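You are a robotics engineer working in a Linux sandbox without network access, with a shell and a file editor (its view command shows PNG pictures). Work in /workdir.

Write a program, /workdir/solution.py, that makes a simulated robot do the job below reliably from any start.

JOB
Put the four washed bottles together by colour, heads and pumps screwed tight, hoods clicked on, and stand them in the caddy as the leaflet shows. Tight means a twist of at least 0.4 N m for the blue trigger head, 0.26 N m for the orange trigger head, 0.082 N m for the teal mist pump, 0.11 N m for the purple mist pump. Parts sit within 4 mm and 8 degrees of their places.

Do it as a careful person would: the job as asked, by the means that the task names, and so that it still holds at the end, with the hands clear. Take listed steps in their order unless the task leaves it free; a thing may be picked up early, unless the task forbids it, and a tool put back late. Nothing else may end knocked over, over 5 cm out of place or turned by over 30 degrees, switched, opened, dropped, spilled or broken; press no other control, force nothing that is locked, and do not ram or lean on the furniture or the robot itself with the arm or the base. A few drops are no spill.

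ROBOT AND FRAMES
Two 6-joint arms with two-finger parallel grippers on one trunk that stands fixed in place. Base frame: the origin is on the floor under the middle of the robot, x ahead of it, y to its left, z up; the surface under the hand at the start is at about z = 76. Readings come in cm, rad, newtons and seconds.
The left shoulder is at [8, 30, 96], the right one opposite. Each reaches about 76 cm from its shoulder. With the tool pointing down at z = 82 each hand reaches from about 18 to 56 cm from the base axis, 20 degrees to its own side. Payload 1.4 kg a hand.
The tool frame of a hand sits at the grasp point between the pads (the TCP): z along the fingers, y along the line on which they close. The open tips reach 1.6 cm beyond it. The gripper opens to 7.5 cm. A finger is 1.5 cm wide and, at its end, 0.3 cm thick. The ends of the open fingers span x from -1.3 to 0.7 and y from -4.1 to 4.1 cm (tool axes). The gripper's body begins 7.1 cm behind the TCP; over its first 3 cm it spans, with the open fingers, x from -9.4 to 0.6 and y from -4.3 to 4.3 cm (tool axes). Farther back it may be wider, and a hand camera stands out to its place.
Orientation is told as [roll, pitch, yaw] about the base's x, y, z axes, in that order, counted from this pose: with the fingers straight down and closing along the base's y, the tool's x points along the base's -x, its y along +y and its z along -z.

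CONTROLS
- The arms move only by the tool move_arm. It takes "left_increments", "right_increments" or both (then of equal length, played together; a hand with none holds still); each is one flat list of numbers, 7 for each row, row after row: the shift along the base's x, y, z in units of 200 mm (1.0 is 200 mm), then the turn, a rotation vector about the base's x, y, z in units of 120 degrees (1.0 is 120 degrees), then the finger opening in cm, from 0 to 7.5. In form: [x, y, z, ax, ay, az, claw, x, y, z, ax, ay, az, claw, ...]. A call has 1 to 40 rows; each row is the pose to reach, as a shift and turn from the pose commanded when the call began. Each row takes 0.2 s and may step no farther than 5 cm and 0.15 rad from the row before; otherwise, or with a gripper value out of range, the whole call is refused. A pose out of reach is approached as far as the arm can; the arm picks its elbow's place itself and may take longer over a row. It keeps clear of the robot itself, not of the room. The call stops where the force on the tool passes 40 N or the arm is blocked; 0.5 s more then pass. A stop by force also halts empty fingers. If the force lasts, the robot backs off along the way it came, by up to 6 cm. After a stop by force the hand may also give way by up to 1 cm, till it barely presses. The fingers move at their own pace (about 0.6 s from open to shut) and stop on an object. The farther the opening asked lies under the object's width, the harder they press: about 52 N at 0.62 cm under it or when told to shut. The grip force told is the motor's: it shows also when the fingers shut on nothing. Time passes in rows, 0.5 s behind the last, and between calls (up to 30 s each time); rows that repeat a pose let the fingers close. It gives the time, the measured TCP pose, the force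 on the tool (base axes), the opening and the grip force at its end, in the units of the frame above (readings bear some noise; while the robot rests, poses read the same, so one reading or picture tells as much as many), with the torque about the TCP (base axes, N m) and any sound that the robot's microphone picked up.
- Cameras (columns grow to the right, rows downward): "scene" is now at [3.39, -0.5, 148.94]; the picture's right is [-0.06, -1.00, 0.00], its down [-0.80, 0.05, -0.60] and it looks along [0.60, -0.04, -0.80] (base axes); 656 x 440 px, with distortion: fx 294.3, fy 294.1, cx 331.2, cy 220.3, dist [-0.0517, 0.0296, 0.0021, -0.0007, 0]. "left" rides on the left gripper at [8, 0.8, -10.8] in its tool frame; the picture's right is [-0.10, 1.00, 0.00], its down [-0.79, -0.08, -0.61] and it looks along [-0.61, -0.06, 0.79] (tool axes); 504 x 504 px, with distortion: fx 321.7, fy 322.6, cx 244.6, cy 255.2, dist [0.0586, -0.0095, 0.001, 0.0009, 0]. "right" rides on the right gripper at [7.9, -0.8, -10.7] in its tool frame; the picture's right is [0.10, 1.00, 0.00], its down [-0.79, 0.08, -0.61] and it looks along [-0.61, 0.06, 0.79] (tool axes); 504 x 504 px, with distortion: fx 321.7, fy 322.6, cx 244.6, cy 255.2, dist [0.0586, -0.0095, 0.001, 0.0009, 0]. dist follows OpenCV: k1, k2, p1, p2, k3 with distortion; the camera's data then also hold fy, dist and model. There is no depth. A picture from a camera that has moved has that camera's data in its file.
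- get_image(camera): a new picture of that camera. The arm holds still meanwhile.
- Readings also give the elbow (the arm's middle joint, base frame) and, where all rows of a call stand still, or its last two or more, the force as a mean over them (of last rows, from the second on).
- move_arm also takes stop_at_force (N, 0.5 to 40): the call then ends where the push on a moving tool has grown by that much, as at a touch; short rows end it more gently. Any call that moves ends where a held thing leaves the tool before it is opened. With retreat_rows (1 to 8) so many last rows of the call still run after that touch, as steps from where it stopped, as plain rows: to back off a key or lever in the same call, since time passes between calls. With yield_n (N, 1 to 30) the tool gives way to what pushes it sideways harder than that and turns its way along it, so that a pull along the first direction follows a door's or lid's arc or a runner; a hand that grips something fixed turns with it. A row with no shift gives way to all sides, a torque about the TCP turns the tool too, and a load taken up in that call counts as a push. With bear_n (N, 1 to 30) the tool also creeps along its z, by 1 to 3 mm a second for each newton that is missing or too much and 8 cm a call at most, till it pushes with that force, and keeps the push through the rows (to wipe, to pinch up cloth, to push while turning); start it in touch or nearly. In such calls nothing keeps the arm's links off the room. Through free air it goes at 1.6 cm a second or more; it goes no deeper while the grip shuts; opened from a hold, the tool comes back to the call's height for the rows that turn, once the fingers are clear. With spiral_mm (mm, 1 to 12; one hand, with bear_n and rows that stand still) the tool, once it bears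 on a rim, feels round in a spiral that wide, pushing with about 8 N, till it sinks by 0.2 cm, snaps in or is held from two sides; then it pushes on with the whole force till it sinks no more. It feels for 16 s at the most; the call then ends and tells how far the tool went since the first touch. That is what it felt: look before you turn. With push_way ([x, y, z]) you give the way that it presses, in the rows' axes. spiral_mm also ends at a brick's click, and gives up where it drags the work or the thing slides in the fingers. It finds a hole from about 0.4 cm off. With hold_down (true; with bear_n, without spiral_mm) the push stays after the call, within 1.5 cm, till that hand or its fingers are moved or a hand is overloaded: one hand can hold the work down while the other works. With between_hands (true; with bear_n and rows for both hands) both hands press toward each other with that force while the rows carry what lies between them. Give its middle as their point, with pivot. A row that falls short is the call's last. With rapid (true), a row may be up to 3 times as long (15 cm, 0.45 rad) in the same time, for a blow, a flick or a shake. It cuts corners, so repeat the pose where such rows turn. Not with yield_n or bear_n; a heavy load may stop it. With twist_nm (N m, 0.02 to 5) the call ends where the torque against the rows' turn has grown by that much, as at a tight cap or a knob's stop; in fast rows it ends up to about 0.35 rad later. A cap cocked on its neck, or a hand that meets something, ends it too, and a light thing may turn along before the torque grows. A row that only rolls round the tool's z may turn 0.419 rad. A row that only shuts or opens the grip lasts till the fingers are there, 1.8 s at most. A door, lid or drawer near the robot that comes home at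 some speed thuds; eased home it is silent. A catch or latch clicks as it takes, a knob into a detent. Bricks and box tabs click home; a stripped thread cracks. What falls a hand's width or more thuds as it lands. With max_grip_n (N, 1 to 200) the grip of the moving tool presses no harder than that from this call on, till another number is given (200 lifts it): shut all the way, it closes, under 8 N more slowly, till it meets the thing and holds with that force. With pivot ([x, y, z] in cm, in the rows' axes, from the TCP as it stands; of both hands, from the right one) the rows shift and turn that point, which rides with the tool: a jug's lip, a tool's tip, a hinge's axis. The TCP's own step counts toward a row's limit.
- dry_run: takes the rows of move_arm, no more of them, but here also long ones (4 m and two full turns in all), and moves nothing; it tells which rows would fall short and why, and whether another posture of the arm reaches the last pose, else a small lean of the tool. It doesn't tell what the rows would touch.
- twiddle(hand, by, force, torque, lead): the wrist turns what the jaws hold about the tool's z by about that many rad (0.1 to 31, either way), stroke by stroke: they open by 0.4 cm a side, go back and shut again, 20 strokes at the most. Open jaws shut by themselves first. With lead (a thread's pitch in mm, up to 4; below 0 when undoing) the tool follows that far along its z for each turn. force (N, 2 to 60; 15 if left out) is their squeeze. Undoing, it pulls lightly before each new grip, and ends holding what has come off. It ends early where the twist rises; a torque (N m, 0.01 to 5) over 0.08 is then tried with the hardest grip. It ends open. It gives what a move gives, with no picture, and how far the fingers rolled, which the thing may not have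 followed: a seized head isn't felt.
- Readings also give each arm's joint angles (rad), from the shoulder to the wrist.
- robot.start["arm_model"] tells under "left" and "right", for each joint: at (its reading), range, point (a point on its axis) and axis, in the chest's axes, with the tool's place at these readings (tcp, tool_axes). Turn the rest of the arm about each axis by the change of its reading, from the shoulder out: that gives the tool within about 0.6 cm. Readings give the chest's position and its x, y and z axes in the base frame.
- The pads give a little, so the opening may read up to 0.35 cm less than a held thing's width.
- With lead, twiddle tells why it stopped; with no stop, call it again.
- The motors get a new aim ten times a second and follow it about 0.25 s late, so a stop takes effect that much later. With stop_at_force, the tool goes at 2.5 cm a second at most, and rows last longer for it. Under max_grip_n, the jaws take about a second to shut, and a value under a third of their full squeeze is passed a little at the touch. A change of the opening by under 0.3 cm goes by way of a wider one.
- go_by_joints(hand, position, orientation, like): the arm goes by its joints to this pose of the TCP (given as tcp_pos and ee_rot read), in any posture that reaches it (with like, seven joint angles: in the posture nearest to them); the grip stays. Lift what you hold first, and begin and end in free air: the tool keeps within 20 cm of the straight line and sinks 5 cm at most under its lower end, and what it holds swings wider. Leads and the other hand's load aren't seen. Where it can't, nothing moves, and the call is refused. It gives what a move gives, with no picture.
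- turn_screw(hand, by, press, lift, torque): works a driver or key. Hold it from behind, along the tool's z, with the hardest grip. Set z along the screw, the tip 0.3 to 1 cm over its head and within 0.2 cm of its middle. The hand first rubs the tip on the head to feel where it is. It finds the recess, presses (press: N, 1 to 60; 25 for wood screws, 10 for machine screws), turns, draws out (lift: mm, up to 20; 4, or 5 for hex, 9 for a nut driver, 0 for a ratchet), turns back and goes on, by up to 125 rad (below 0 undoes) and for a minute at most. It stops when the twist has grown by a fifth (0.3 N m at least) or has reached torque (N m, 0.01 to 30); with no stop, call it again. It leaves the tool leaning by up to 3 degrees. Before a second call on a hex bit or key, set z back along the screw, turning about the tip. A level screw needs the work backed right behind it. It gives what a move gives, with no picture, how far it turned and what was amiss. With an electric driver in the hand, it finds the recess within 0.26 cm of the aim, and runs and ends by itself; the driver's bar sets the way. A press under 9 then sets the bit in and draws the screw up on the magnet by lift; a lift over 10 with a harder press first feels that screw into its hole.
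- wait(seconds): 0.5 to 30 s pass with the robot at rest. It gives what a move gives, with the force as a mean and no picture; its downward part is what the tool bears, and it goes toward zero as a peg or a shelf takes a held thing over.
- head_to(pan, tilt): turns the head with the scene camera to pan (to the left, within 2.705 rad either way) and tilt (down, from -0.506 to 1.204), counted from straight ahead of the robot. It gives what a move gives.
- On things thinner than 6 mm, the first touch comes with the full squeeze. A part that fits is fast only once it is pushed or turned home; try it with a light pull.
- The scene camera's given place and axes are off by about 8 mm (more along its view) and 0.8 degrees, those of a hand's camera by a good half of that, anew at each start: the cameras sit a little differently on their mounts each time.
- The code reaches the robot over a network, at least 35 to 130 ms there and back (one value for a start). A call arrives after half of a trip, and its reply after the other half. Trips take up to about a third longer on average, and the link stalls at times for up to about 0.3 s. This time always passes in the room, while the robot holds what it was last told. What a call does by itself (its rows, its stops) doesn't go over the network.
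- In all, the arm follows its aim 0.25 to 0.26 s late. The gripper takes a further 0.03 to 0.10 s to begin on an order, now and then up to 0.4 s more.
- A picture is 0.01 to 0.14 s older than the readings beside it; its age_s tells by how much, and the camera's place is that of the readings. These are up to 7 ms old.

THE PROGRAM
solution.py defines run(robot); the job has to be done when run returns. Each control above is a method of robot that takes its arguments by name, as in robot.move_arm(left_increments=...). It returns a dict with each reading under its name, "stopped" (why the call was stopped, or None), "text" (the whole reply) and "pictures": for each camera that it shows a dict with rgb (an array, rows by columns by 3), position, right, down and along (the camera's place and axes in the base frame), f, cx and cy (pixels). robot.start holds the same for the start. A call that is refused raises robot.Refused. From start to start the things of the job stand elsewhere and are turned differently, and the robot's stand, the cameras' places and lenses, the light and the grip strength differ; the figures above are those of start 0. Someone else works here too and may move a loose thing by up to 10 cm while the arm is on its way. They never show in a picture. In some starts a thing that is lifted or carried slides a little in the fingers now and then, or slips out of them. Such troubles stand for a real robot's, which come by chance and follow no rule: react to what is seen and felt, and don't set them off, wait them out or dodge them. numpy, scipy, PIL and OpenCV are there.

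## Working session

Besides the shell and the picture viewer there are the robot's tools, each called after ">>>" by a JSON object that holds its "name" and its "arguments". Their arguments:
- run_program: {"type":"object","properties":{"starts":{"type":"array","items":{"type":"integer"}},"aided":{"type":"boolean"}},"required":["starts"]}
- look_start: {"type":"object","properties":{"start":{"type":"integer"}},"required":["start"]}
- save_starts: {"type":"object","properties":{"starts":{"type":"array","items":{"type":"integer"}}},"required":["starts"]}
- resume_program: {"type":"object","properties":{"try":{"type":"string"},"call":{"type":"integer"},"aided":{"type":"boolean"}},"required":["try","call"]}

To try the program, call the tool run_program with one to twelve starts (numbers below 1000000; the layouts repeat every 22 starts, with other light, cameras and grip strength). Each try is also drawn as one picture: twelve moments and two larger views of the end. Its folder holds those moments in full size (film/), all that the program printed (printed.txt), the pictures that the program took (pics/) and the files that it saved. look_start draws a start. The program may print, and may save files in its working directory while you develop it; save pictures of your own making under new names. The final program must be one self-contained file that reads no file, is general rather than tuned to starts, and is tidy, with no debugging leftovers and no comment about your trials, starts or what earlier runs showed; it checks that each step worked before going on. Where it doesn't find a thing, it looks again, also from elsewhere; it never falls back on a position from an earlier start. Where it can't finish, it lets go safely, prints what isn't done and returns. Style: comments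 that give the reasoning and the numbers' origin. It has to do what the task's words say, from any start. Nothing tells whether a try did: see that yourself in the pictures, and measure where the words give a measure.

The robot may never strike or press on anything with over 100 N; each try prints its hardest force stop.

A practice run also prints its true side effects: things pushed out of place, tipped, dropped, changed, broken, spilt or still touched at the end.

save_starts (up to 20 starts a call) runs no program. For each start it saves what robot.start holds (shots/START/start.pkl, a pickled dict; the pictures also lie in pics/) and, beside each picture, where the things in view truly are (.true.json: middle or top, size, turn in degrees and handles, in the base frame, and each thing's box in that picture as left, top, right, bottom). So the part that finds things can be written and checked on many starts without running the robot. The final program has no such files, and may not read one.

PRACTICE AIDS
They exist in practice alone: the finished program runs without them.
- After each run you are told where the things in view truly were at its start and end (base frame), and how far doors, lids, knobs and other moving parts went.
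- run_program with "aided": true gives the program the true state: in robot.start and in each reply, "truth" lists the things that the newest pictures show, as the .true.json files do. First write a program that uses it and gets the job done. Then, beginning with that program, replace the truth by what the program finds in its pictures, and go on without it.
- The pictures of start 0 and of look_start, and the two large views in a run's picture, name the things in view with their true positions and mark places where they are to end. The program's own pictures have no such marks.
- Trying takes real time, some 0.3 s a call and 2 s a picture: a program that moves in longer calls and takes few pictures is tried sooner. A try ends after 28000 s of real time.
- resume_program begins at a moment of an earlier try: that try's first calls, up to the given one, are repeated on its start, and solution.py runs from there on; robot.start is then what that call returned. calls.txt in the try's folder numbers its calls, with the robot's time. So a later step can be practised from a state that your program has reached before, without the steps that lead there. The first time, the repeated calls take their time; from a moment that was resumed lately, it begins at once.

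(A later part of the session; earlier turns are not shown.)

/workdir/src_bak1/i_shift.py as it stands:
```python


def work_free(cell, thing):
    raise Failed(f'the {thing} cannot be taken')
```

```bash
cd /workdir; cat src/i_shift.py
```

```text
# ---------------------------------------------------------------------------------------------
# Getting a thing out from under a rack or out of a corner. If the fingers can get hold of it, a
# random tree finds a way out for both. If not, it is pushed toward where they can, with the shut
# fingertips or with the tube of a held pump or head, which reaches much farther in. A push is
# foreseen only roughly, so the robot looks and plans anew after each.
# ---------------------------------------------------------------------------------------------

class Field:
    """The distance from some shapes on a grid, for quick tests of very many poses."""

    STEP, REACH = 0.2, 1.8

    def __init__(self, shapes, low, high, floor):
        x, y, z = axes = [np.arange(a, b, self.STEP) for a, b in zip(low, high)]
        self.shapes, self.scale = shapes, pose(self.STEP / 2 - np.array(low))[:3] / self.STEP
        self.values = np.full((len(x), len(y), len(z)), self.REACH, np.float16)
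        for along, sheet in zip(x, self.values) if floor else ():
            sheet[:] = np.minimum(z - ground(box([along], y, [0]), 0.2)[:, None], self.REACH)
        for solid, T in ((solid, T) for shape, T in shapes for solid in shape.solids):
            i, j, k = (slice(*np.searchsorted(axis, (c.min() - self.REACH, c.max() + self.REACH)))
                       for axis, c in zip(axes, carry(T, solid.corners).T))
            points = carry(inv(T), box([0], y[j], z[k]))
            for along, sheet in zip(x[i], self.values[i, j, k]):
                sheet[:] = np.minimum(sheet, solid.gap(points + along * T[0, :3]).reshape(sheet.shape))

    def at(self, T, points, slide=0.0, opening=0.0):
        """The distance of each of a body's points, for each of its poses T. See probes for the rest."""
        rows = self.scale @ T
        rows = np.float32(np.concatenate([rows, rows[..., 1:2] * np.reshape(opening, (-1, 1, 1))], 2))
        columns = np.float32(np.c_[points, np.ones(len(points)), np.zeros(len(points)) + slide].T)
        index = 0
        for axis, size in enumerate(self.values.shape):
            index = index * size + (rows[:, axis] @ columns).clip(0, size - 1).astype(np.int32)
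        return np.float32(self.values.ravel()[index])

    def hand(self, arm, T, opening, least, backs=(0,), load=None):
        """The clearance of a hand and its load at tool poses T and backed off from them. Once it
        is under least, it is not worked out further."""
        points, slide, margin = probes(arm.hand)
        if load:
            more = carry(load[1], load[0].skin(0.4))
            points, slide, margin = np.r_[more, points], np.r_[0 * more, slide], np.r_[0 * more[:, 0], margin]
        found, opening = np.full(len(T), 9.0), np.zeros(len(T)) + opening
        for part, back in [*itertools.product((np.s_[::31], np.s_[::6]), backs), (np.s_[:], backs[0])]:
            for i in batches(np.flatnonzero(found > least), 1000, len(T)):
                values = self.at(backed(T[i], back), points[part], slide[part, 1], opening[i])
                found[i] = np.minimum(found[i], (values - margin[part]).min(1))
        return found

    def arm(self, arm, T, opening, least, backs=(0,), load=None):
        """The same for the whole arm, and below zero out of its reach."""
        found, opening = self.hand(arm, T, opening, least, backs, load), np.zeros(len(T)) + opening
        for back in {backs[0], backs[-1]}:
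            for i in batches(np.flatnonzero(found > least), 5000, len(T)):
                q = arm.posture(backed(T[i], back))
                found[i] = np.minimum(found[i], np.where(leeway(q) > 0.07, limb_clearance(arm, q, opening[i], self.shapes), -1))
        return found

    def contact(self, frame, T, points):
        """With this field at frame and a body at poses T: the depth and place of the body's deepest
        point, and the level way out there, which is short on a surface that faces up or down."""
        values = self.at(inv(frame) @ T, points)
        place = at(T, points[values.argmin(1)])
        around = self.at(inv(frame) @ pose(place), 0.3 * np.array([[1, 0, 0], [0, 1, 0], [-1, 0, 0], [0, -1, 0]]))
        return -values.min(1), place, (around[:, :2] - around[:, 2:]) / 0.6

    @cached_property
    def shelter(self):
        """A like field of how far a point has to go sideways till it is free to rise."""
        field, covered = copy.copy(self), np.zeros(self.values.shape[:2], bool)
        field.values = np.zeros_like(self.values)
        for k in reversed(range(self.values.shape[2])):
            covered |= (self.values[..., k] < 0.9) & (k * self.STEP > 2.5)  # the mat itself covers nothing
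            field.values[..., k] = cv2.distanceTransform(np.uint8(covered), cv2.DIST_L2, 3) * self.STEP
        return field


WAY_IN = (0, 1.5, 3, BACK)


def find_way_out(field, thing, picks, margin):
    """One of an arm's picks, and tool poses that take it with the thing out into the open; or None."""
    arm, skin, shelter = picks[0].arm, thing.shape.skin(0.4), field.shelter
    grips, widths = inv(np.array([p.tool for p in picks])), np.array([p.width for p in picks])

    def rooms(T, k):
        return np.c_[field.hand(arm, T, widths[k], 0), field.at(T @ grips[k], skin).min(1)]

    def extend(A, steps, k):
        """Goes along straight moves while they keep the margin, or at least gain on what they start
        with; in steps shorter than a rack's leg is thick. Returns the ends, and which got anywhere."""
        lengths = norm(steps[:, :3], axis=1) + 10 * norm(steps[:, 3:], axis=1)
        ends, before, got, i = A.copy(), rooms(A, k).clip(0), np.zeros(len(A)), np.arange(len(A))
        while len(i):
            far = np.minimum(got[i] + 0.3, lengths[i])
            on = nudged(A[i], steps[i] * (far / lengths[i])[:, None], A[i, :3, 3])
            good = (rooms(on, k[i]) >= np.minimum(margin, before[i] + 0.1 * (far[:, None] - 1))).all(1)
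            i = i[good]
            ends[i], got[i] = on[good], far[good]
            i = i[got[i] < lengths[i]]
        return ends, (got > 0.8) & (field.arm(arm, ends, widths[k], 0) > 0)

    def still_in(T, k):
        depths = np.c_[shelter.at(T @ grips[k], skin), shelter.at(T, probes(arm.hand)[0][::4])]
        return depths.max(1) + 8 * depths.mean(1) + np.maximum(0.9 - rooms(T, k), 0).sum(1)

    T, k, parent = thing.pose @ inv(grips), np.arange(len(picks)), np.full(len(picks), -1)
    handicap = 0.5 * (picks[0].merit - np.array([p.merit for p in picks]))
    costs, tries = still_in(T, k) + handicap, np.zeros(len(T))
    for _ in range(50):
        # A place that was tried grows dearer, so that the tree also spreads out of dead ends.
        places = np.unique(T[:, :3, 3] // 2.5, axis=0, return_inverse=True)[1].ravel()
        i = np.argsort(costs + 3 * np.bincount(places, tries)[places] + RNG.exponential(1, len(T)))
        i = i[np.sort(np.unique(places[i], return_index=True)[1])[:30]]
        tries[i] += 1
        i = np.resize(i, 360)
        turns = RNG.normal(size=(len(i), 3)) * RNG.choice([[0, 0, 0], [0, 0, 0], [0, 0, 0.3], [0.15] * 3], len(i))
        ways = RNG.normal(size=(len(i), 3)) * RNG.choice([[1, 1, 0.7], [1, 1, 0.2], [1, 0.1, 0.1], [0.1, 1, 0.1]], len(i))
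        new, good = extend(T[i], np.c_[unit(ways) * RNG.uniform(1, 6, (len(i), 1)), turns], k[i])
        i, new = i[good], new[good]
        left = still_in(new, k[i])
        T, k, parent = np.r_[T, new], np.r_[k, k[i]], np.r_[parent, i]
        costs, tries = np.r_[costs, left + handicap[k[i]]], np.r_[tries, 0 * left]
        if (left == 0).any():
            break
    else:
        return None
    trail = [len(T) - len(new) + np.argmin(handicap[k[i]] + 99 * (left > 0))]
    while parent[trail[0]] >= 0:
        trail.insert(0, parent[trail[0]])
    # Shortcuts: from each pose on to the last one that it reaches straight.
    way, n = [], 0
    while n < len(trail) - 1:
        here, later = T[[trail[n]] * (len(trail) - n - 1)], T[trail[n + 1:]]
        ends, good = extend(here, step_between(here, later, here[:, :3, 3]), k[trail[n + 1:]])
        n += 1 + np.flatnonzero(good & np.isclose(ends, later).all((1, 2))).max(initial=0)
        way.append(T[trail[n]])
    return picks[k[trail[0]]], way


def draw_out(cell, thing, pick, way):
    """Follows a way out in short stages. The mat with all on it moves at some 10 N, too little to
    tell from friction; but the soft arm lags by a centimetre at that, and so shows a catch."""
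    arm, planned = pick.arm, thing.pose @ pick.tool
    grasp(cell, thing, pick)
    trail, start = [arm.pose], arm.pose
    # The way is one past the furniture, so it shifts with the hand but does not turn with it.
    way = [pose(T[:3, 3] - planned[:3, 3] + start[:3, 3], T[:3, :3] @ planned[:3, :3].T @ start[:3, :3]) for T in way]
    for A, B in itertools.pairwise([start] + way):
        for T in blend(A, B, np.linspace(0, 1, int(norm((B - A)[:3, 3]) / 1.5) + 2)[1:]):
            stopped = cell.line(arm, T, 0.25, stop_at_force=20)
            lag = step_between(arm.pose, T, T[:3, 3])
            cell.note('text', 'lag', lag, arm.force)
            if stopped or norm(lag[:3]) > 1.1 or norm(lag[3:]) > 4.5 * DEG:
                for back in reversed(trail):
                    cell.line(arm, back, 0.25, stop_at_force=25)
                let_go(cell, arm)
                raise Failed(f'the {thing} is caught on something')
            trail.append(arm.pose)
    see_held(cell, arm, look(cell, arm))
    if not lift_needed(cell, thing, thing.pose):  # it has swivelled in the fingers
        touch_down(cell, arm, 3)
        let_go(cell, arm)


class Outlook:
    """For poses of a thing on the mat: how far it has to slide and turn, round all that is in its
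    way, till it lies open to a grasp. Where a hand can take hold of it, the rest counts half."""

    STEPS, HALF = np.array([0.7, 0.7, 10 * DEG]), 26  # such a turn moves its ends about a step far

    def __init__(self, field, thing, arms):
        self.thing, span, skin = copy.copy(thing), range(-self.HALF, self.HALF + 1), footprint(thing)
        x, y, yaw = (box(span, span, range(36)) * self.STEPS).T
        T = nudged(thing.pose, np.c_[x, y, np.zeros((len(x), 3)), yaw], thing.middle)
        free = np.concatenate([field.at(part, skin).min(1) > 0.12 for part in np.array_split(T, 80)])
        free &= at(T, thing.shape.centre)[:, 0] > BENCH_X[0] + 7
        grasps = Grasps(thing.shape, thing.pose, 8000)
        grasps.keep((above_bench(thing.pose @ grasps.tool, grasps.opening) > 0.3) & (grasps.opening - grasps.width > 0.8))
        grasps.keep(np.argsort(-grasps.merit - RNG.uniform(0, 4, len(grasps.tool)))[:500])
        grasps.keep(grasps.fits('left', thing.shape, slice(None)) > 0.25)
        # Random grasps at random poses, most of them near by. Neighbours pool their trials.
        near = free * np.exp(-np.hypot(x, y) / 6)
        i, k = RNG.choice(len(T), 120000, p=near / near.sum()), RNG.integers(len(grasps.tool), size=120000)
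        works = np.max([field.arm(arm, T[i] @ grasps.tool[k], grasps.opening[k], 0.35, WAY_IN) for arm in arms], 0) > 0.35
        self.toll = np.where(free, 0, 12.0).reshape(len(span), -1, 36)
        hits, trials = (ndimage.gaussian_filter(np.bincount(i, w, len(T)).reshape(self.toll.shape), 0.8, mode='wrap').ravel()
                        for w in (works, np.ones(len(i))))
        ease, far = free * ramp(hits / (trials + 0.5), 0.01, 0.06), np.full(len(T), 99.0)
        for i in np.array_split(np.flatnonzero(ease == 1), 40):
            far[i[field.shelter.at(T[i], skin).max(1) == 0]] = 0
        self.far = self.flood(self.flood(far) * (1 - ease / 2)).reshape(self.toll.shape)

    def flood(self, far):
        far, before = far.reshape(self.toll.shape), None
        steps = self.STEPS[0] * norm(np.mgrid[-1:2, -1:2, -1:2], axis=0)
        while not np.array_equal(far, before):
            before = far
            far = np.minimum(far, ndimage.grey_erosion(far + self.toll, structure=-steps, mode='wrap'))
        return far.ravel()

    def __call__(self, T):
        shift, turn = at(T, self.thing.shape.centre) - self.thing.middle, T @ inv(self.thing.pose)
        cells = np.stack([shift[..., 0], shift[..., 1], np.arctan2(turn[..., 1, 0], turn[..., 0, 0])], -1) / self.STEPS
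        return ndimage.map_coordinates(self.far, np.moveaxis(cells + [self.HALF, self.HALF, 0], -1, 0), order=1, mode='grid-wrap')


def footprint(thing):
    """Points of a thing along its outline as seen from above, raised just clear of what it lies on."""
    points = carry(thing.pose, thing.shape.skin(0.2))
    points = points[np.argsort(points[:, 2])] + (0.45 - np.min(points[:, 2] - ground(points))) * UP
    cells, lowest = np.unique(points[:, :2] // 0.3 @ [1, 1j], return_index=True)
    return carry(inv(thing.pose), points[lowest[~np.isin(cells + np.c_[[1, -1, 1j, -1j]], cells).all(0)]])


def give_way(shape, T, depth, place, normal, stroke, friction):
    """Poses of a thing on the mat after a contact has moved it out by depth. It slides as if it
    rested on a ring of 2.5 cm; the contact sticks to the stroke as far as friction allows."""
    radius, middle, normal = 2.5, at(T, shape.centre), unit(normal)
    lever, along = (place - middle)[:, 1::-1] * [-1, 1] / radius, normal[:, ::-1] * [-1, 1]
    sticking = stroke - lever * (np.sum(lever * stroke, 1) / (1 + np.sum(lever ** 2, 1)))[:, None]
    slant = np.sum(sticking * along, 1) / np.maximum(np.sum(sticking * normal, 1), 1e-3)
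    force = normal + along * np.clip(slant, -friction, friction)[:, None]
    moment = np.sum(lever * force, 1)
    size = np.clip(depth, 0, 0.5) / np.maximum(1 + moment * np.sum(lever * normal, 1), 0.5)
    return nudged(T, size[:, None] * np.c_[force, np.zeros((len(T), 3)), moment / radius], middle)


class Pusher:
    """Level strokes at a thing by one arm, with its fingertips or the tube that it holds."""

    BACKS, LENGTHS = WAY_IN + (7, 9), np.arange(1, 10)

    def __init__(self, field, arm, thing):
        self.field, self.arm, self.thing = field, arm, thing
        self.own = Field([(thing.shape, HOME)], thing.shape.low - 2, thing.shape.high + 2, False)
        self.opening, self.tip = arm.opening * bool(arm.held), pushing_tip(arm)
        points, slide, _ = probes(arm.hand)
        self.points = (points + self.opening * slide)[points[:, 2] > -4][::4]
        if arm.held:
            self.points = np.r_[self.points, np.linspace(self.tip, arm.grip[:3, 3], 45)]
        self.tools, self.merits = self.find_poses()

    def find_poses(self, count=15000):
        """Tool poses with the tip low round the thing, to which the hand can come in, and their
        merits. Tight places are found by varying the poses that fit near by."""
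        arm, spot = self.arm, self.thing.middle
        tips = spot + RNG.normal(0, 6, (count, 3))
        tips[:, 2] = ground(tips) + RNG.uniform(0.45, 2.8, count)
        around, tilt, roll = RNG.uniform(0, [2 * np.pi, 65 * DEG, 2 * np.pi], (count, 3)).T
        T = pose(tips) @ spin(2, around) @ spin(1, tilt) @ spin(2, roll) @ TOOL_DOWN
        for _ in range(5):
            tips = T[:, :3, 3] - ground(T[:, :3, 3])[:, None] * UP
            T, tips = T[tips[:, 2] < 2.8] @ pose(-self.tip), tips[tips[:, 2] < 2.8]
            gap = self.field.arm(arm, T, self.opening, 0.3, self.BACKS, arm.load)
            merits = comfort(arm, T, leeway(arm.posture(T)), gap - 0.2)
            best = np.argsort(-merits - 99 * (gap > 0.3))[:np.sum(gap > 0.3)]
            # One for each small cell and side that the hand comes from.
            best = best[np.unique(np.c_[tips[best] // [0.8, 0.8, 0.8], T[best, :2, 2] > 0], axis=0, return_index=True)[1]]
            found, T = (T[best], merits[best]), T[best] @ pose(self.tip)
            if len(T):
                near = np.argsort(norm(T[:, :3, 3] - spot, axis=1) * RNG.random(len(T)))
                again = T[near[np.arange(count) % min(len(T), 2000)]]
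                T = np.r_[T, nudged(again, RNG.normal(size=(count, 6)) * [0.8, 0.8, 0.4, 0.12, 0.12, 0.2], again[:, :3, 3])]
        return found

    def foresee(self, start, tools, ways):
        """Where strokes from tools along ways leave the thing after each of LENGTHS, and whether it
        has jammed by then or the pusher would ride up on it."""
        shape, skin = self.thing.shape, footprint(self.thing)
        T, stuck, found = np.tile(start, (len(tools), 1, 1)), np.zeros(len(tools), bool), []
        least = min(self.field.at(start[None], skin).min() - 0.1, -0.03)
        for far in np.arange(0.25, self.LENGTHS[-1] + 0.1, 0.25):
            hand = shifted(tools, far * ways + 0.3 * UP)  # a touch counts only if the hand may be a little high
            for _ in range(2):
                depth, place, normal = self.own.contact(T, hand, self.points)
                T = give_way(shape, T, depth + 0.15, place, -normal, ways[:, :2], 0.5)
                deep, spot, out = self.field.contact(HOME, T, skin)
                T = give_way(shape, T, deep + 0.1, spot, out, ways[:, :2], 0)
            stuck = (stuck | (self.own.contact(T, hand, self.points)[0] > 0.15) | (depth > 0) & (norm(normal, axis=1) < 0.5)
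                     | (self.field.at(T, skin).min(1) < least))
            found += [(T, stuck)] * (far in self.LENGTHS)
        return [np.stack(column, 1) for column in zip(*found)]

    def strokes(self, start, outlook, count):
        """The best pushes on the thing at pose start: how far it then still has to go, what they
        cost in risk, and the arguments of push()."""
        arm, own, local = self.arm, self.own, inv(start) @ self.tools
        i = np.flatnonzero(own.at(local, self.points).min(1) < 1.3)
        i = i[own.hand(arm, local[i], self.opening, 0.35, WAY_IN, arm.load) > 0.35]
        i = i[RNG.integers(len(i), size=4 * count)] if len(i) else i
        ways = at(spin(2, RNG.uniform(0, 2 * np.pi, len(i))), [1, 0, 0])
        meets = own.at(inv(start) @ shifted(self.tools[i], 1.2 * ways + 0.3 * UP), self.points).min(1) < 0.2
        i, ways = i[meets][:count], ways[meets][:count]
        if not len(i):
            return []
        gap = np.full((len(i), len(self.LENGTHS) + 1), 0.8)
        for n, far in enumerate(self.LENGTHS):
            k, gap[:, n + 1] = gap[:, n] > 0.3, gap[:, n]
            ends = shifted(self.tools[i[k]], far * ways[k])
            gap[k, n + 1] = np.minimum(gap[k, n], self.field.arm(arm, ends, self.opening, 0.3, load=arm.load))
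        risks = np.where(gap[:, 1:] > 0.3, 3 + 0.1 * self.LENGTHS - 0.3 * self.merits[i, None] - gap[:, 1:], 99).clip(0.5)
        outcomes, stuck = self.foresee(start, self.tools[i], ways)
        k = np.argsort((outlook(outcomes) + 99 * stuck + risks).min(1))[:50]
        # Of these, those are best that also work from a little aside.
        shaken = nudged(np.repeat(self.tools[i[k]], 6, 0), RNG.normal(size=(6 * len(k), 6)) * [0.25, 0.25, 0.1, 0, 0, 0], UP)
        others, jams = self.foresee(start, shaken, np.repeat(ways[k], 6, 0))
        left = outlook(others).reshape(len(k), 6, -1).mean(1)
        risks = risks[k] + 99 * stuck[k] + 6 * jams.reshape(len(k), 6, -1).mean(1)
        return [(left[j, n], risks[j, n], (arm, self.tools[i[k[j]]], self.LENGTHS[n] * ways[k[j]], outcomes[k[j], n]))
                for j, n in enumerate((left + risks).argmin(1)) if risks[j, n] < 99]


def pushing_tip(arm):
    return at(arm.grip, arm.held.shape.low[2] * UP) if arm.held else FINGERTIP * UP


def find_push(cell, field, thing, arms):
    """The arguments of a push that brings a thing well on its way, or of the first of several that
    do. None if no push helps."""
    outlook, pushers = Outlook(field, thing, cell.arms.values()), [Pusher(field, arm, thing) for arm in arms]
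    now = outlook(thing.pose[None])[0]
    queue, seen, count, best = [(now, 0, 0, thing.pose, None)], set(), itertools.count(1), (np.inf, None)
    for tried in range(40):
        if not queue or best[0] < now + 0.1 * tried:
            break
        _, _, spent, start, first = heapq.heappop(queue)
        for left, risk, move in (s for pusher in pushers for s in pusher.strokes(start, outlook, 300 if first else 900)):
            key = tuple(carry(move[3], np.array([-3 * UP, 3 * UP]))[:, :2].ravel() // 1)
            if left < now - 1:
                best = min(best, (left + spent + risk, first or move), key=lambda b: b[0])
            if key not in seen:
                seen.add(key)
                heapq.heappush(queue, (left + spent + risk, next(count), spent + risk, move[3], first or move))
    cell.note('text', 'OUTLOOK', now, best[0], tried)
    return best[1]


def push(cell, thing, arm, T, stroke, outcome):
    cell.note('text', 'PUSH', thing, arm.hand, at(T, pushing_tip(arm)), T[:3, 2], stroke, outcome[:3, 3], outcome[:3, 2])
    tip, opening = at(T, pushing_tip(arm)), arm.opening * bool(arm.held)

    def way_out(start):
        return clearance(arm, arm.posture(np.array([backed(start, back) for back in WAY_IN])), opening,
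                         cell.scenery(thing), arm.load).min()
    thing.pushes += 1
    approach(cell, arm, thing, lambda: T, opening)
    T = shifted(T, tip - at(T, pushing_tip(arm)))
    if way_out(T) < 0 or thing.shape.gap(thing.pose, tip[None])[0] < 0.1:
        raise Failed(f'the {thing} lies otherwise than it seemed')
    come_in(cell, arm, T)
    thing.pose, thing.missing, thing.inspected = outcome, True, False
    cell.line(arm, shifted(T, stroke), stop_at_force=12)
    # Back along the stroke it might take the thing along again, so it goes only as far as it must.
    clear = next((A for A in blend(arm.pose, T, np.linspace(0.1, 1, 7)) if way_out(A) > 0.3), T)
    cell.line(arm, clear, stop_at_force=20)
    arm.refuge = backed(clear, BACK)
    retreat(cell, arm)
    view = cell.hand_view(arm)
    if arm.held:
        see_held(cell, arm, view)
    if not refit(cell, thing, [view], resting(thing, 0.8, 10), 6, 0.86):
        thing.missing = not search(cell, thing, [Evidence(view, cell.loose(thing))])
        thing.pose = outcome if thing.missing else thing.pose
    find_missing(cell, thing.colour)
    if thing.missing:
        raise Failed(f'the {thing} is lost')


def field_round(cell, thing):
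    level(thing)
    x, y, _ = thing.middle
    return Field(cell.scenery(thing), (x - 32, y - 32, BENCH_TOP - 0.5), (x + 32, y + 32, 104), True)


def find_draw(cell, field, thing, arms, least):
    """The arguments of draw_out() with a grasp that has that much room, or None."""
    choices = []
    for arm in arms:
        picks = []
        for _ in range(4):
            grasps = Grasps(thing.shape, thing.pose, 40000)
            grasps.keep(field.arm(arm, thing.pose @ grasps.tool, grasps.opening, least, WAY_IN) > least)
            picks += find_picks(arm, thing.shape, thing.pose, 0, standing_by(cell, arm, thing), grasps, 20)[:4]
        choices += [sorted(picks, key=lambda p: -p.merit)] * bool(picks)
    for margin, picks in itertools.product((0.6, 2 * least), sorted(choices, key=lambda picks: -picks[0].merit)):
        found = find_way_out(field, thing, picks, margin)
        if found:
            return found


def work_free(cell, thing):
    """One move toward freeing a thing that no grasp can lift straight up."""
    if (lift_needed(cell, thing, thing.pose) or 0) > 3:
        raise Failed(f'no grasp reaches the {thing}')
    field = field_round(cell, thing)
    found = find_draw(cell, field, thing, cell.free_arms(), 0.12)
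    if found:
        return draw_out(cell, thing, *found)
    found = find_push(cell, field, thing, cell.free_arms())
    if not found:
        raise Failed(f'neither a grasp nor a push frees the {thing}')
    push(cell, thing, *found)


def prod(cell, arm):
    """Before a held pump or head goes into its bottle, its tube serves to push out what lies stuck
    of the next colour, or of one that had to be put off. Returns whether it has made a push."""
    colours = list(CLOSURE)[:list(CLOSURE).index(arm.held.colour) + 2]
    for thing in cell.things:
        if thing.colour not in colours or thing is arm.held or thing.missing or thing.standing or thing.pushes > 15:
            continue
        lift = lift_needed(cell, thing, thing.pose)
        if lift and any(find_picks(a, thing.shape, thing.pose, lift, standing_by(cell, a, thing),
                                   Grasps(thing.shape, thing.pose, 20000), 1) for a in cell.arms.values()):
            continue
        field = field_round(cell, thing)
        if not find_draw(cell, field, thing, cell.arms.values(), 0.25):
            inspect(cell, thing)
            found = find_push(cell, field, thing, [arm])
            if found:
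                push(cell, thing, *found)
                return True
    return False
```

```bash
cd /workdir; cat dev/drv.py dev/hooks.py dev/stub.py dev/w1.py dev/f.sh dev/e.sh
```

```text
# development driver: logging, overlays, checkpoints
import lib
from lib import *
import traceback,contextlib
LOG=None
CAP=dict(t=1100,fails=7,steps=999,until=None)
class Stop(BaseException): pass
def P(*a):
    print(*a,file=LOG,flush=True)
class Logged:
    def __init__(s,robot,n=0): s.r=robot; s.start=robot.start; s.Refused=robot.Refused; s.n=n; s.truth={}; s.keep(robot.start); s.npic=0; s.t0=None
    def keep(s,r):
        for o in r.get('truth') or []: s.truth[o['name']]=o
    def __getattr__(s,name):
        f=getattr(s.r,name)
        def call(**k):
            r=f(**k); s.n+=1; s.keep(r)
            if r.get('t') is not None:
                if s.t0 is None: s.t0=r['t']
                if r['t']-s.t0>CAP['t']: raise Stop('time cap')
            if name=='get_image': s.npic+=1; P(f' #{s.n} pic {k["camera"]}'); return r
            hs=[h for h in SIDE if h+'_increments' in k or k.get('hand')==h]
            o={a:b for a,b in k.items() if 'incr' not in a}
            ex=[l for l in r['text'].split('\n') if not l.startswith(('left_','right_','chest','head pan','t:','left joints','right joints'))]
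            P(f" #{s.n} t{r.get('t')} {name if name!='move_arm' else ''}",*[f"{h[0]} n{len(k.get(h+'_increments',[]))//7} p{r[h+'_tcp_pos']} F{r[h+'_ft_force']} T{r[h+'_torque']} o{r[h+'_opening']}/{r[h+'_grip_force']}" for h in hs],o or '',ex or '', 'STOP '+r['stopped'] if r.get('stopped') else '')
            return r
        return call
NF=[0,0,0]
START=int(os.getcwd().split('start')[-1]) if 'start' in os.getcwd() else 0
def note(self,what,*args):
    if what=='failed':
        if not isinstance(args[0],Failed): P('BUG',traceback.format_exc()); print('BUG',traceback.format_exc()[-400:])
        what,args='text',('FAILED',args[0])
    if what=='text':
        P('  ',*args)
        if args[0]=='STEP':
            NF[1]+=1; P(f'   cpu {time.process_time():.0f}'); checkpoint(self,f's{NF[1]}',reply={k:v for k,v in self.reply.items() if k!='pictures'})
            if NF[1]>CAP['steps'] or CAP['until'] and CAP['until'](self,args[1]): raise Stop('step cap')
        if args[0]=='FAILED':
            NF[2]+=1; checkpoint(self,f'f{NF[2]}',reply={k:v for k,v in self.reply.items() if k!='pictures'})
            if NF[2]>=CAP['fails']: raise Stop('failure cap')
        return
    if what=='pick': return P('   PICK',args[0],desc(args[1],args[0].pose),*args[2:])
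    thing,views,fit=args
    NF[0]+=1; T=fit.move@thing.pose
    st=step_between(thing.pose,T,thing.middle); tr=''
    if self.robot.truth:
        try:
            o=self.robot.truth[NAMES[thing.kinds[0]](thing.colour)]; sh=model(thing.colour,thing.kinds[:1],False)
            tr=f"TRUE err{at(T,(sh.low+sh.high)/2)-at(inv(kit_true(START)),o['centre'])} tilt{o.get('tilt')}"
        except KeyError: pass
    P(f'  fit{NF[0]} {thing} n{fit.count} sup{fit.support:.2f} d{st[:3]} r{(st[3:]/DEG).round(1)} -> {T[:3,3]} ax{T[:3,2]}',tr)
    ims=[]
    for v in views[:4]:
        uv,d=v.project(thing.middle[None]); w=float(np.clip(v.f/d[0]*(np.ptp(thing.shape.corners[:,2])+4),60,400)); sc=400/w
        try: im=overlay(v,[(thing.shape,T)],sc,(uv[0,0]-w/2,uv[0,1]-w/2,w,w),px=4)
        except Exception: continue
        if im.size: ims.append(label(im,f'{NF[0]} #{self.robot.n} {thing} {fit.support:.2f}'))
    os.makedirs('fits',exist_ok=True)
    try: grid(ims,len(ims),f'fits/{NF[0]:03d}.jpg')
    except Exception: pass
Cell.note=note
def checkpoint(cell,name,**extra):
    st={k:v for k,v in vars(cell).items() if k not in('robot','reply','views')}
    pickle.dump((cell.robot.n,st,extra),open(f'cp_{name}.pkl','wb')); P(f'CHECKPOINT {name} call {cell.robot.n}')
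def restore(robot,run,name):
    n,st,extra=pickle.load(open(f'/workdir/runs/{run}/cp_{name}.pkl','rb'))
    robot.n=n; cell=Cell(robot); vars(cell).update(st); cell.read(robot.start if 'left_opening' in robot.start else extra['reply']); return cell,extra
def main(work):
    def run(robot):
        global LOG
        LOG=open('log.txt','w'); t=time.process_time()
        try: work(Logged(robot))
        except Stop as e: P('STOPPED',e); print('dev stop:',e)
        except Exception: P(traceback.format_exc()); print(traceback.format_exc()[-600:])
        import resource; P('cpu',time.process_time()-t,'MB',resource.getrusage(resource.RUSAGE_SELF).ru_maxrss//1024)
    return run
def from_truth(cell):
    tr=cell.robot.truth; c=tr['purple mist pump']['centre']; K=pose([round((c[0]+4-44.5)/5)*5+44.5,round((c[1]+27)/5)*5,0]); cell.K=K
    for c in CLOSURE:
        for k in ('body',CLOSURE[c])+(('hood',) if CLOSURE[c]=='pump' else ()):
            t=Thing(c,k); o=tr[NAMES[k](c)]; cell.things.append(t)
            if o.get('tilt',9)<2: t.pose=upright_pose(o,k,K)
def tru(cell,*things):
    for c,k in things:
        o=cell.robot.truth[NAMES[k](c)]; P('   TRUE',c,k,at(inv(cell.K),o['centre']),'yaw',o['yaw'],'tilt',o['tilt'],o['foot_top_z'])
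# practice-only troubles, to exercise the recoveries
import lib,drv
from drv import *
R=np.random.default_rng(START)
def cock(tilts):
    plain=lib.touch_down
    def touch_down(cell,arm,force):
        if force==5 and arm.held and arm.held.colour in tilts and arm.held.kinds[0] in TUBE:
            c=arm.held; u=R.uniform(0,7); th=tilts.pop(c.colour)*DEG
            T=nudged(c.pose,np.array([0,0,0,th*np.cos(u),th*np.sin(u),0]),at(c.pose,0.5*UP))
            cell.line(arm,T@inv(arm.grip)); cell.settle(arm,T@inv(arm.grip),0.12,arm.grip[:3,3]); plain(cell,arm,force)
            see_held(cell,arm,look(cell,arm))
            tr=cell.robot.truth; P('   HOOK cock',c,th/DEG,[tr[NAMES[k](c.colour)].get('tilt') for k in (c.kinds[0],'body')])
        plain(cell,arm,force)
    lib.touch_down=touch_down
def drops(count,p):
    plain=Cell.follow; left=[count]
    def follow(cell,arm,path,speed=1.0,**o):
        if arm.held and speed==0.7 and not o and left[0] and len(path)>12 and R.random()<p:
            left[0]-=1; plain(cell,arm,path[:R.integers(3,len(path))],speed)
            P('   HOOK drop',arm.held,arm.held.middle); cell.jaws(arm,arm.opening+1.2); cell.move(arm,[[0]*6]*3); cell.jaws(arm,0)
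        return plain(cell,arm,path,speed,**o)
    Cell.follow=follow
def swivels(count):
    plain=lib.take; left=[count]
    def take(cell,thing,pick):
        plain(cell,thing,pick)
        if left[0] and thing.kinds in (('head',),('pump',)):
            left[0]-=1; arm=pick.arm; g=arm.grip; arm.grip=spin(1,R.choice([-1,1])*R.uniform(25,60)*DEG)@g; arm.locate()
            ok=see_held(cell,arm,look(cell,arm)); P('   HOOK swivel',thing,ok,step_between(g,arm.grip,g[:3,3])*[1,1,1,57,57,57]); arm.grip=g; arm.locate()
    lib.take=take
import sys
sys.path.insert(0,'/workdir/dev')
from drv import *
CAP.update(t=2300,fails=7)
run=main(lib.run)
from lib import *
def cp(s,name='surveyed',run=None):
    run=run or glob.glob(f'/workdir/runs/02[012]_start{s}')[0].split('/')[-1]
    n,st,extra=pickle.load(open(f'/workdir/runs/{run}/cp_{name}.pkl','rb'))
    cell=Cell(FakeRobot(s%22)); vars(cell).update(st)
    for t in cell.things:
        for k in ('stationed','clicked','inspected','pushes','crossed','turned','searches'): vars(t).setdefault(k,False)
    for a in cell.arms.values():
        for k,v in (('snagged',False),('parked',False),('pick',None),('refuge',None)): vars(a).setdefault(k,v)
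    cell.read({'text':'',**extra['reply']}); return cell,run
def agree(cell,view,thing,T):
    towards=at(inv(T),view.pose[:3,3])-thing.shape.centre
    points,white,_=(t[np.argmax(SIDES@towards)] for t in looks(thing.shape))
    points=carry(T,points[~white]); n=len(points)
    points=points[view.shows(points,[(s,A,.3) for s,A in FURNITURE+cell.loose(thing)+[(TRAY,TRAY_POSE)]])]
    return len(points)/n,len(points),lookup(view.paint(thing.colour),view.project(points)[0]).mean() if len(points) else 0
if __name__=='__main__':
  R=[];att=[]
  for s in range(22):
    if s==15: continue
    cell,run=cp(s); views,_=load_survey(run)
    for t in cell.things:
        if t.pose[2,2]<.9: att.append(f"{s}:{t.colour[0]}{t.kinds[0][:2]} t{np.degrees(np.arccos(t.pose[2,2])):.0f} r{np.degrees(np.arctan2(t.pose[2,1],-t.pose[2,0])):.0f} p{t.pose[:3,3].round(1)}")
        for k,v in enumerate(views):
            sh,n,a=agree(cell,v,t,t.pose); u=RNG.uniform(0,7)
            if n>=8 and sh>.4:
                b=agree(cell,v,t,shifted(t.pose,3*np.array([np.cos(u),np.sin(u),0])))
                R.append((a,b[2],s,k,str(t),n,norm(v.pose[:3,3]-t.middle)))
  R.sort(); print(len(R)); [print(np.round(r[:2],2),*r[2:6],round(r[6])) for r in R[:14]]
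  print(np.percentile([r[0] for r in R],[1,5,25,50]),np.percentile([r[1] for r in R],[25,50,75,90]))
  print('\n'.join(att))
#!/bin/bash
# f.sh RUNDIR from to [width]
sed -n "$2,$3p" /workdir/runs/$1/log.txt | grep -v "pic \|kit [lr]\|CHECKP\|   cpu\|base n" | sed -E "s/  +/ /g; s/\{'max_grip_n': 200\}//; s/'push_way': \[0, 0, -1\]//" | if [ -z "$TQ" ]; then sed -E 's/ T\[[^]]*\]//'; else cat; fi | cut -c1-${4:-170}
#!/bin/bash
# edit script from stdin, kept in /tmp/last_edit.py
(echo "import sys; sys.path.insert(0,'/workdir/dev')"; echo "from ed import *"; cat) > /tmp/last_edit.py
rm -rf /tmp/src_bak; cp -r /workdir/src /tmp/src_bak
python /tmp/last_edit.py || { cp /tmp/src_bak/*.py /workdir/src/; echo "EDIT ROLLED BACK"; }
```

```bash
cd /workdir; grep -n "STEP\|FAILED\|BUG\|PUSH\|HOOK\|CHECKPOINT" runs/029_start58/log.txt | tail -30; echo; grep -n "STEP\|FAILED\|BUG\|PUSH\|HOOK\|CHECKPOINT" runs/029_start59/log.txt | tail -20; ls runs | tail -14
```

```text
1130:   STEP screw the orange head on
1132:CHECKPOINT s16 call 658
1300:   STEP screw the orange head on
1302:CHECKPOINT s17 call 758
1336:   STEP tighten the orange head
1338:CHECKPOINT s18 call 781
1368:   STEP stand the orange bottle in the caddy
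1370:CHECKPOINT s19 call 802
1454:   FAILED the orange bottle does not stand right in the caddy
1455:CHECKPOINT f2 call 841
1457:   STEP stand the orange bottle in the caddy
1459:CHECKPOINT s20 call 842
1527:   FAILED the orange bottle does not stand right in the caddy
1528:CHECKPOINT f3 call 873
1530:   STEP stand the orange bottle in the caddy
1532:CHECKPOINT s21 call 874
1603:   FAILED the orange bottle does not stand right in the caddy
1604:CHECKPOINT f4 call 903
1606:   STEP stand the orange bottle in the caddy
1608:CHECKPOINT s22 call 904
1672:   FAILED the orange bottle does not stand right in the caddy
1673:CHECKPOINT f5 call 933
1675:   STEP stand the orange bottle in the caddy
1677:CHECKPOINT s23 call 934
1745:   FAILED the orange bottle does not stand right in the caddy
1746:CHECKPOINT f6 call 964
1748:   STEP stand the orange bottle in the caddy
1750:CHECKPOINT s24 call 965
1815:   FAILED the orange bottle is not where it was
1816:CHECKPOINT f7 call 992

803:   STEP stand the blue bottle in the caddy
805:CHECKPOINT s12 call 469
880:   STEP screw the orange head on
882:CHECKPOINT s13 call 508
967:   FAILED the orange head does not show in the fingers
968:CHECKPOINT f1 call 556
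970:   STEP screw the orange head on
972:CHECKPOINT s14 call 557
992:   FAILED the orange head does not show in the fingers
993:CHECKPOINT f2 call 563
1022:   FAILED the orange head is not where it was
1023:CHECKPOINT f3 call 582
1031:   STEP screw the orange head on
1033:CHECKPOINT s15 call 587
1171:   STEP screw the orange head on
1173:CHECKPOINT s16 call 674
1207:   STEP tighten the orange head
1209:CHECKPOINT s17 call 697
1243:   STEP stand the orange bottle in the caddy
1245:CHECKPOINT s18 call 721
027_start51
028_start57
029_start53
029_start54
029_start55
029_start58
029_start59
029_start60
030_start61
030_start62
030_start63
030_start64
030_start65
030_start66
```

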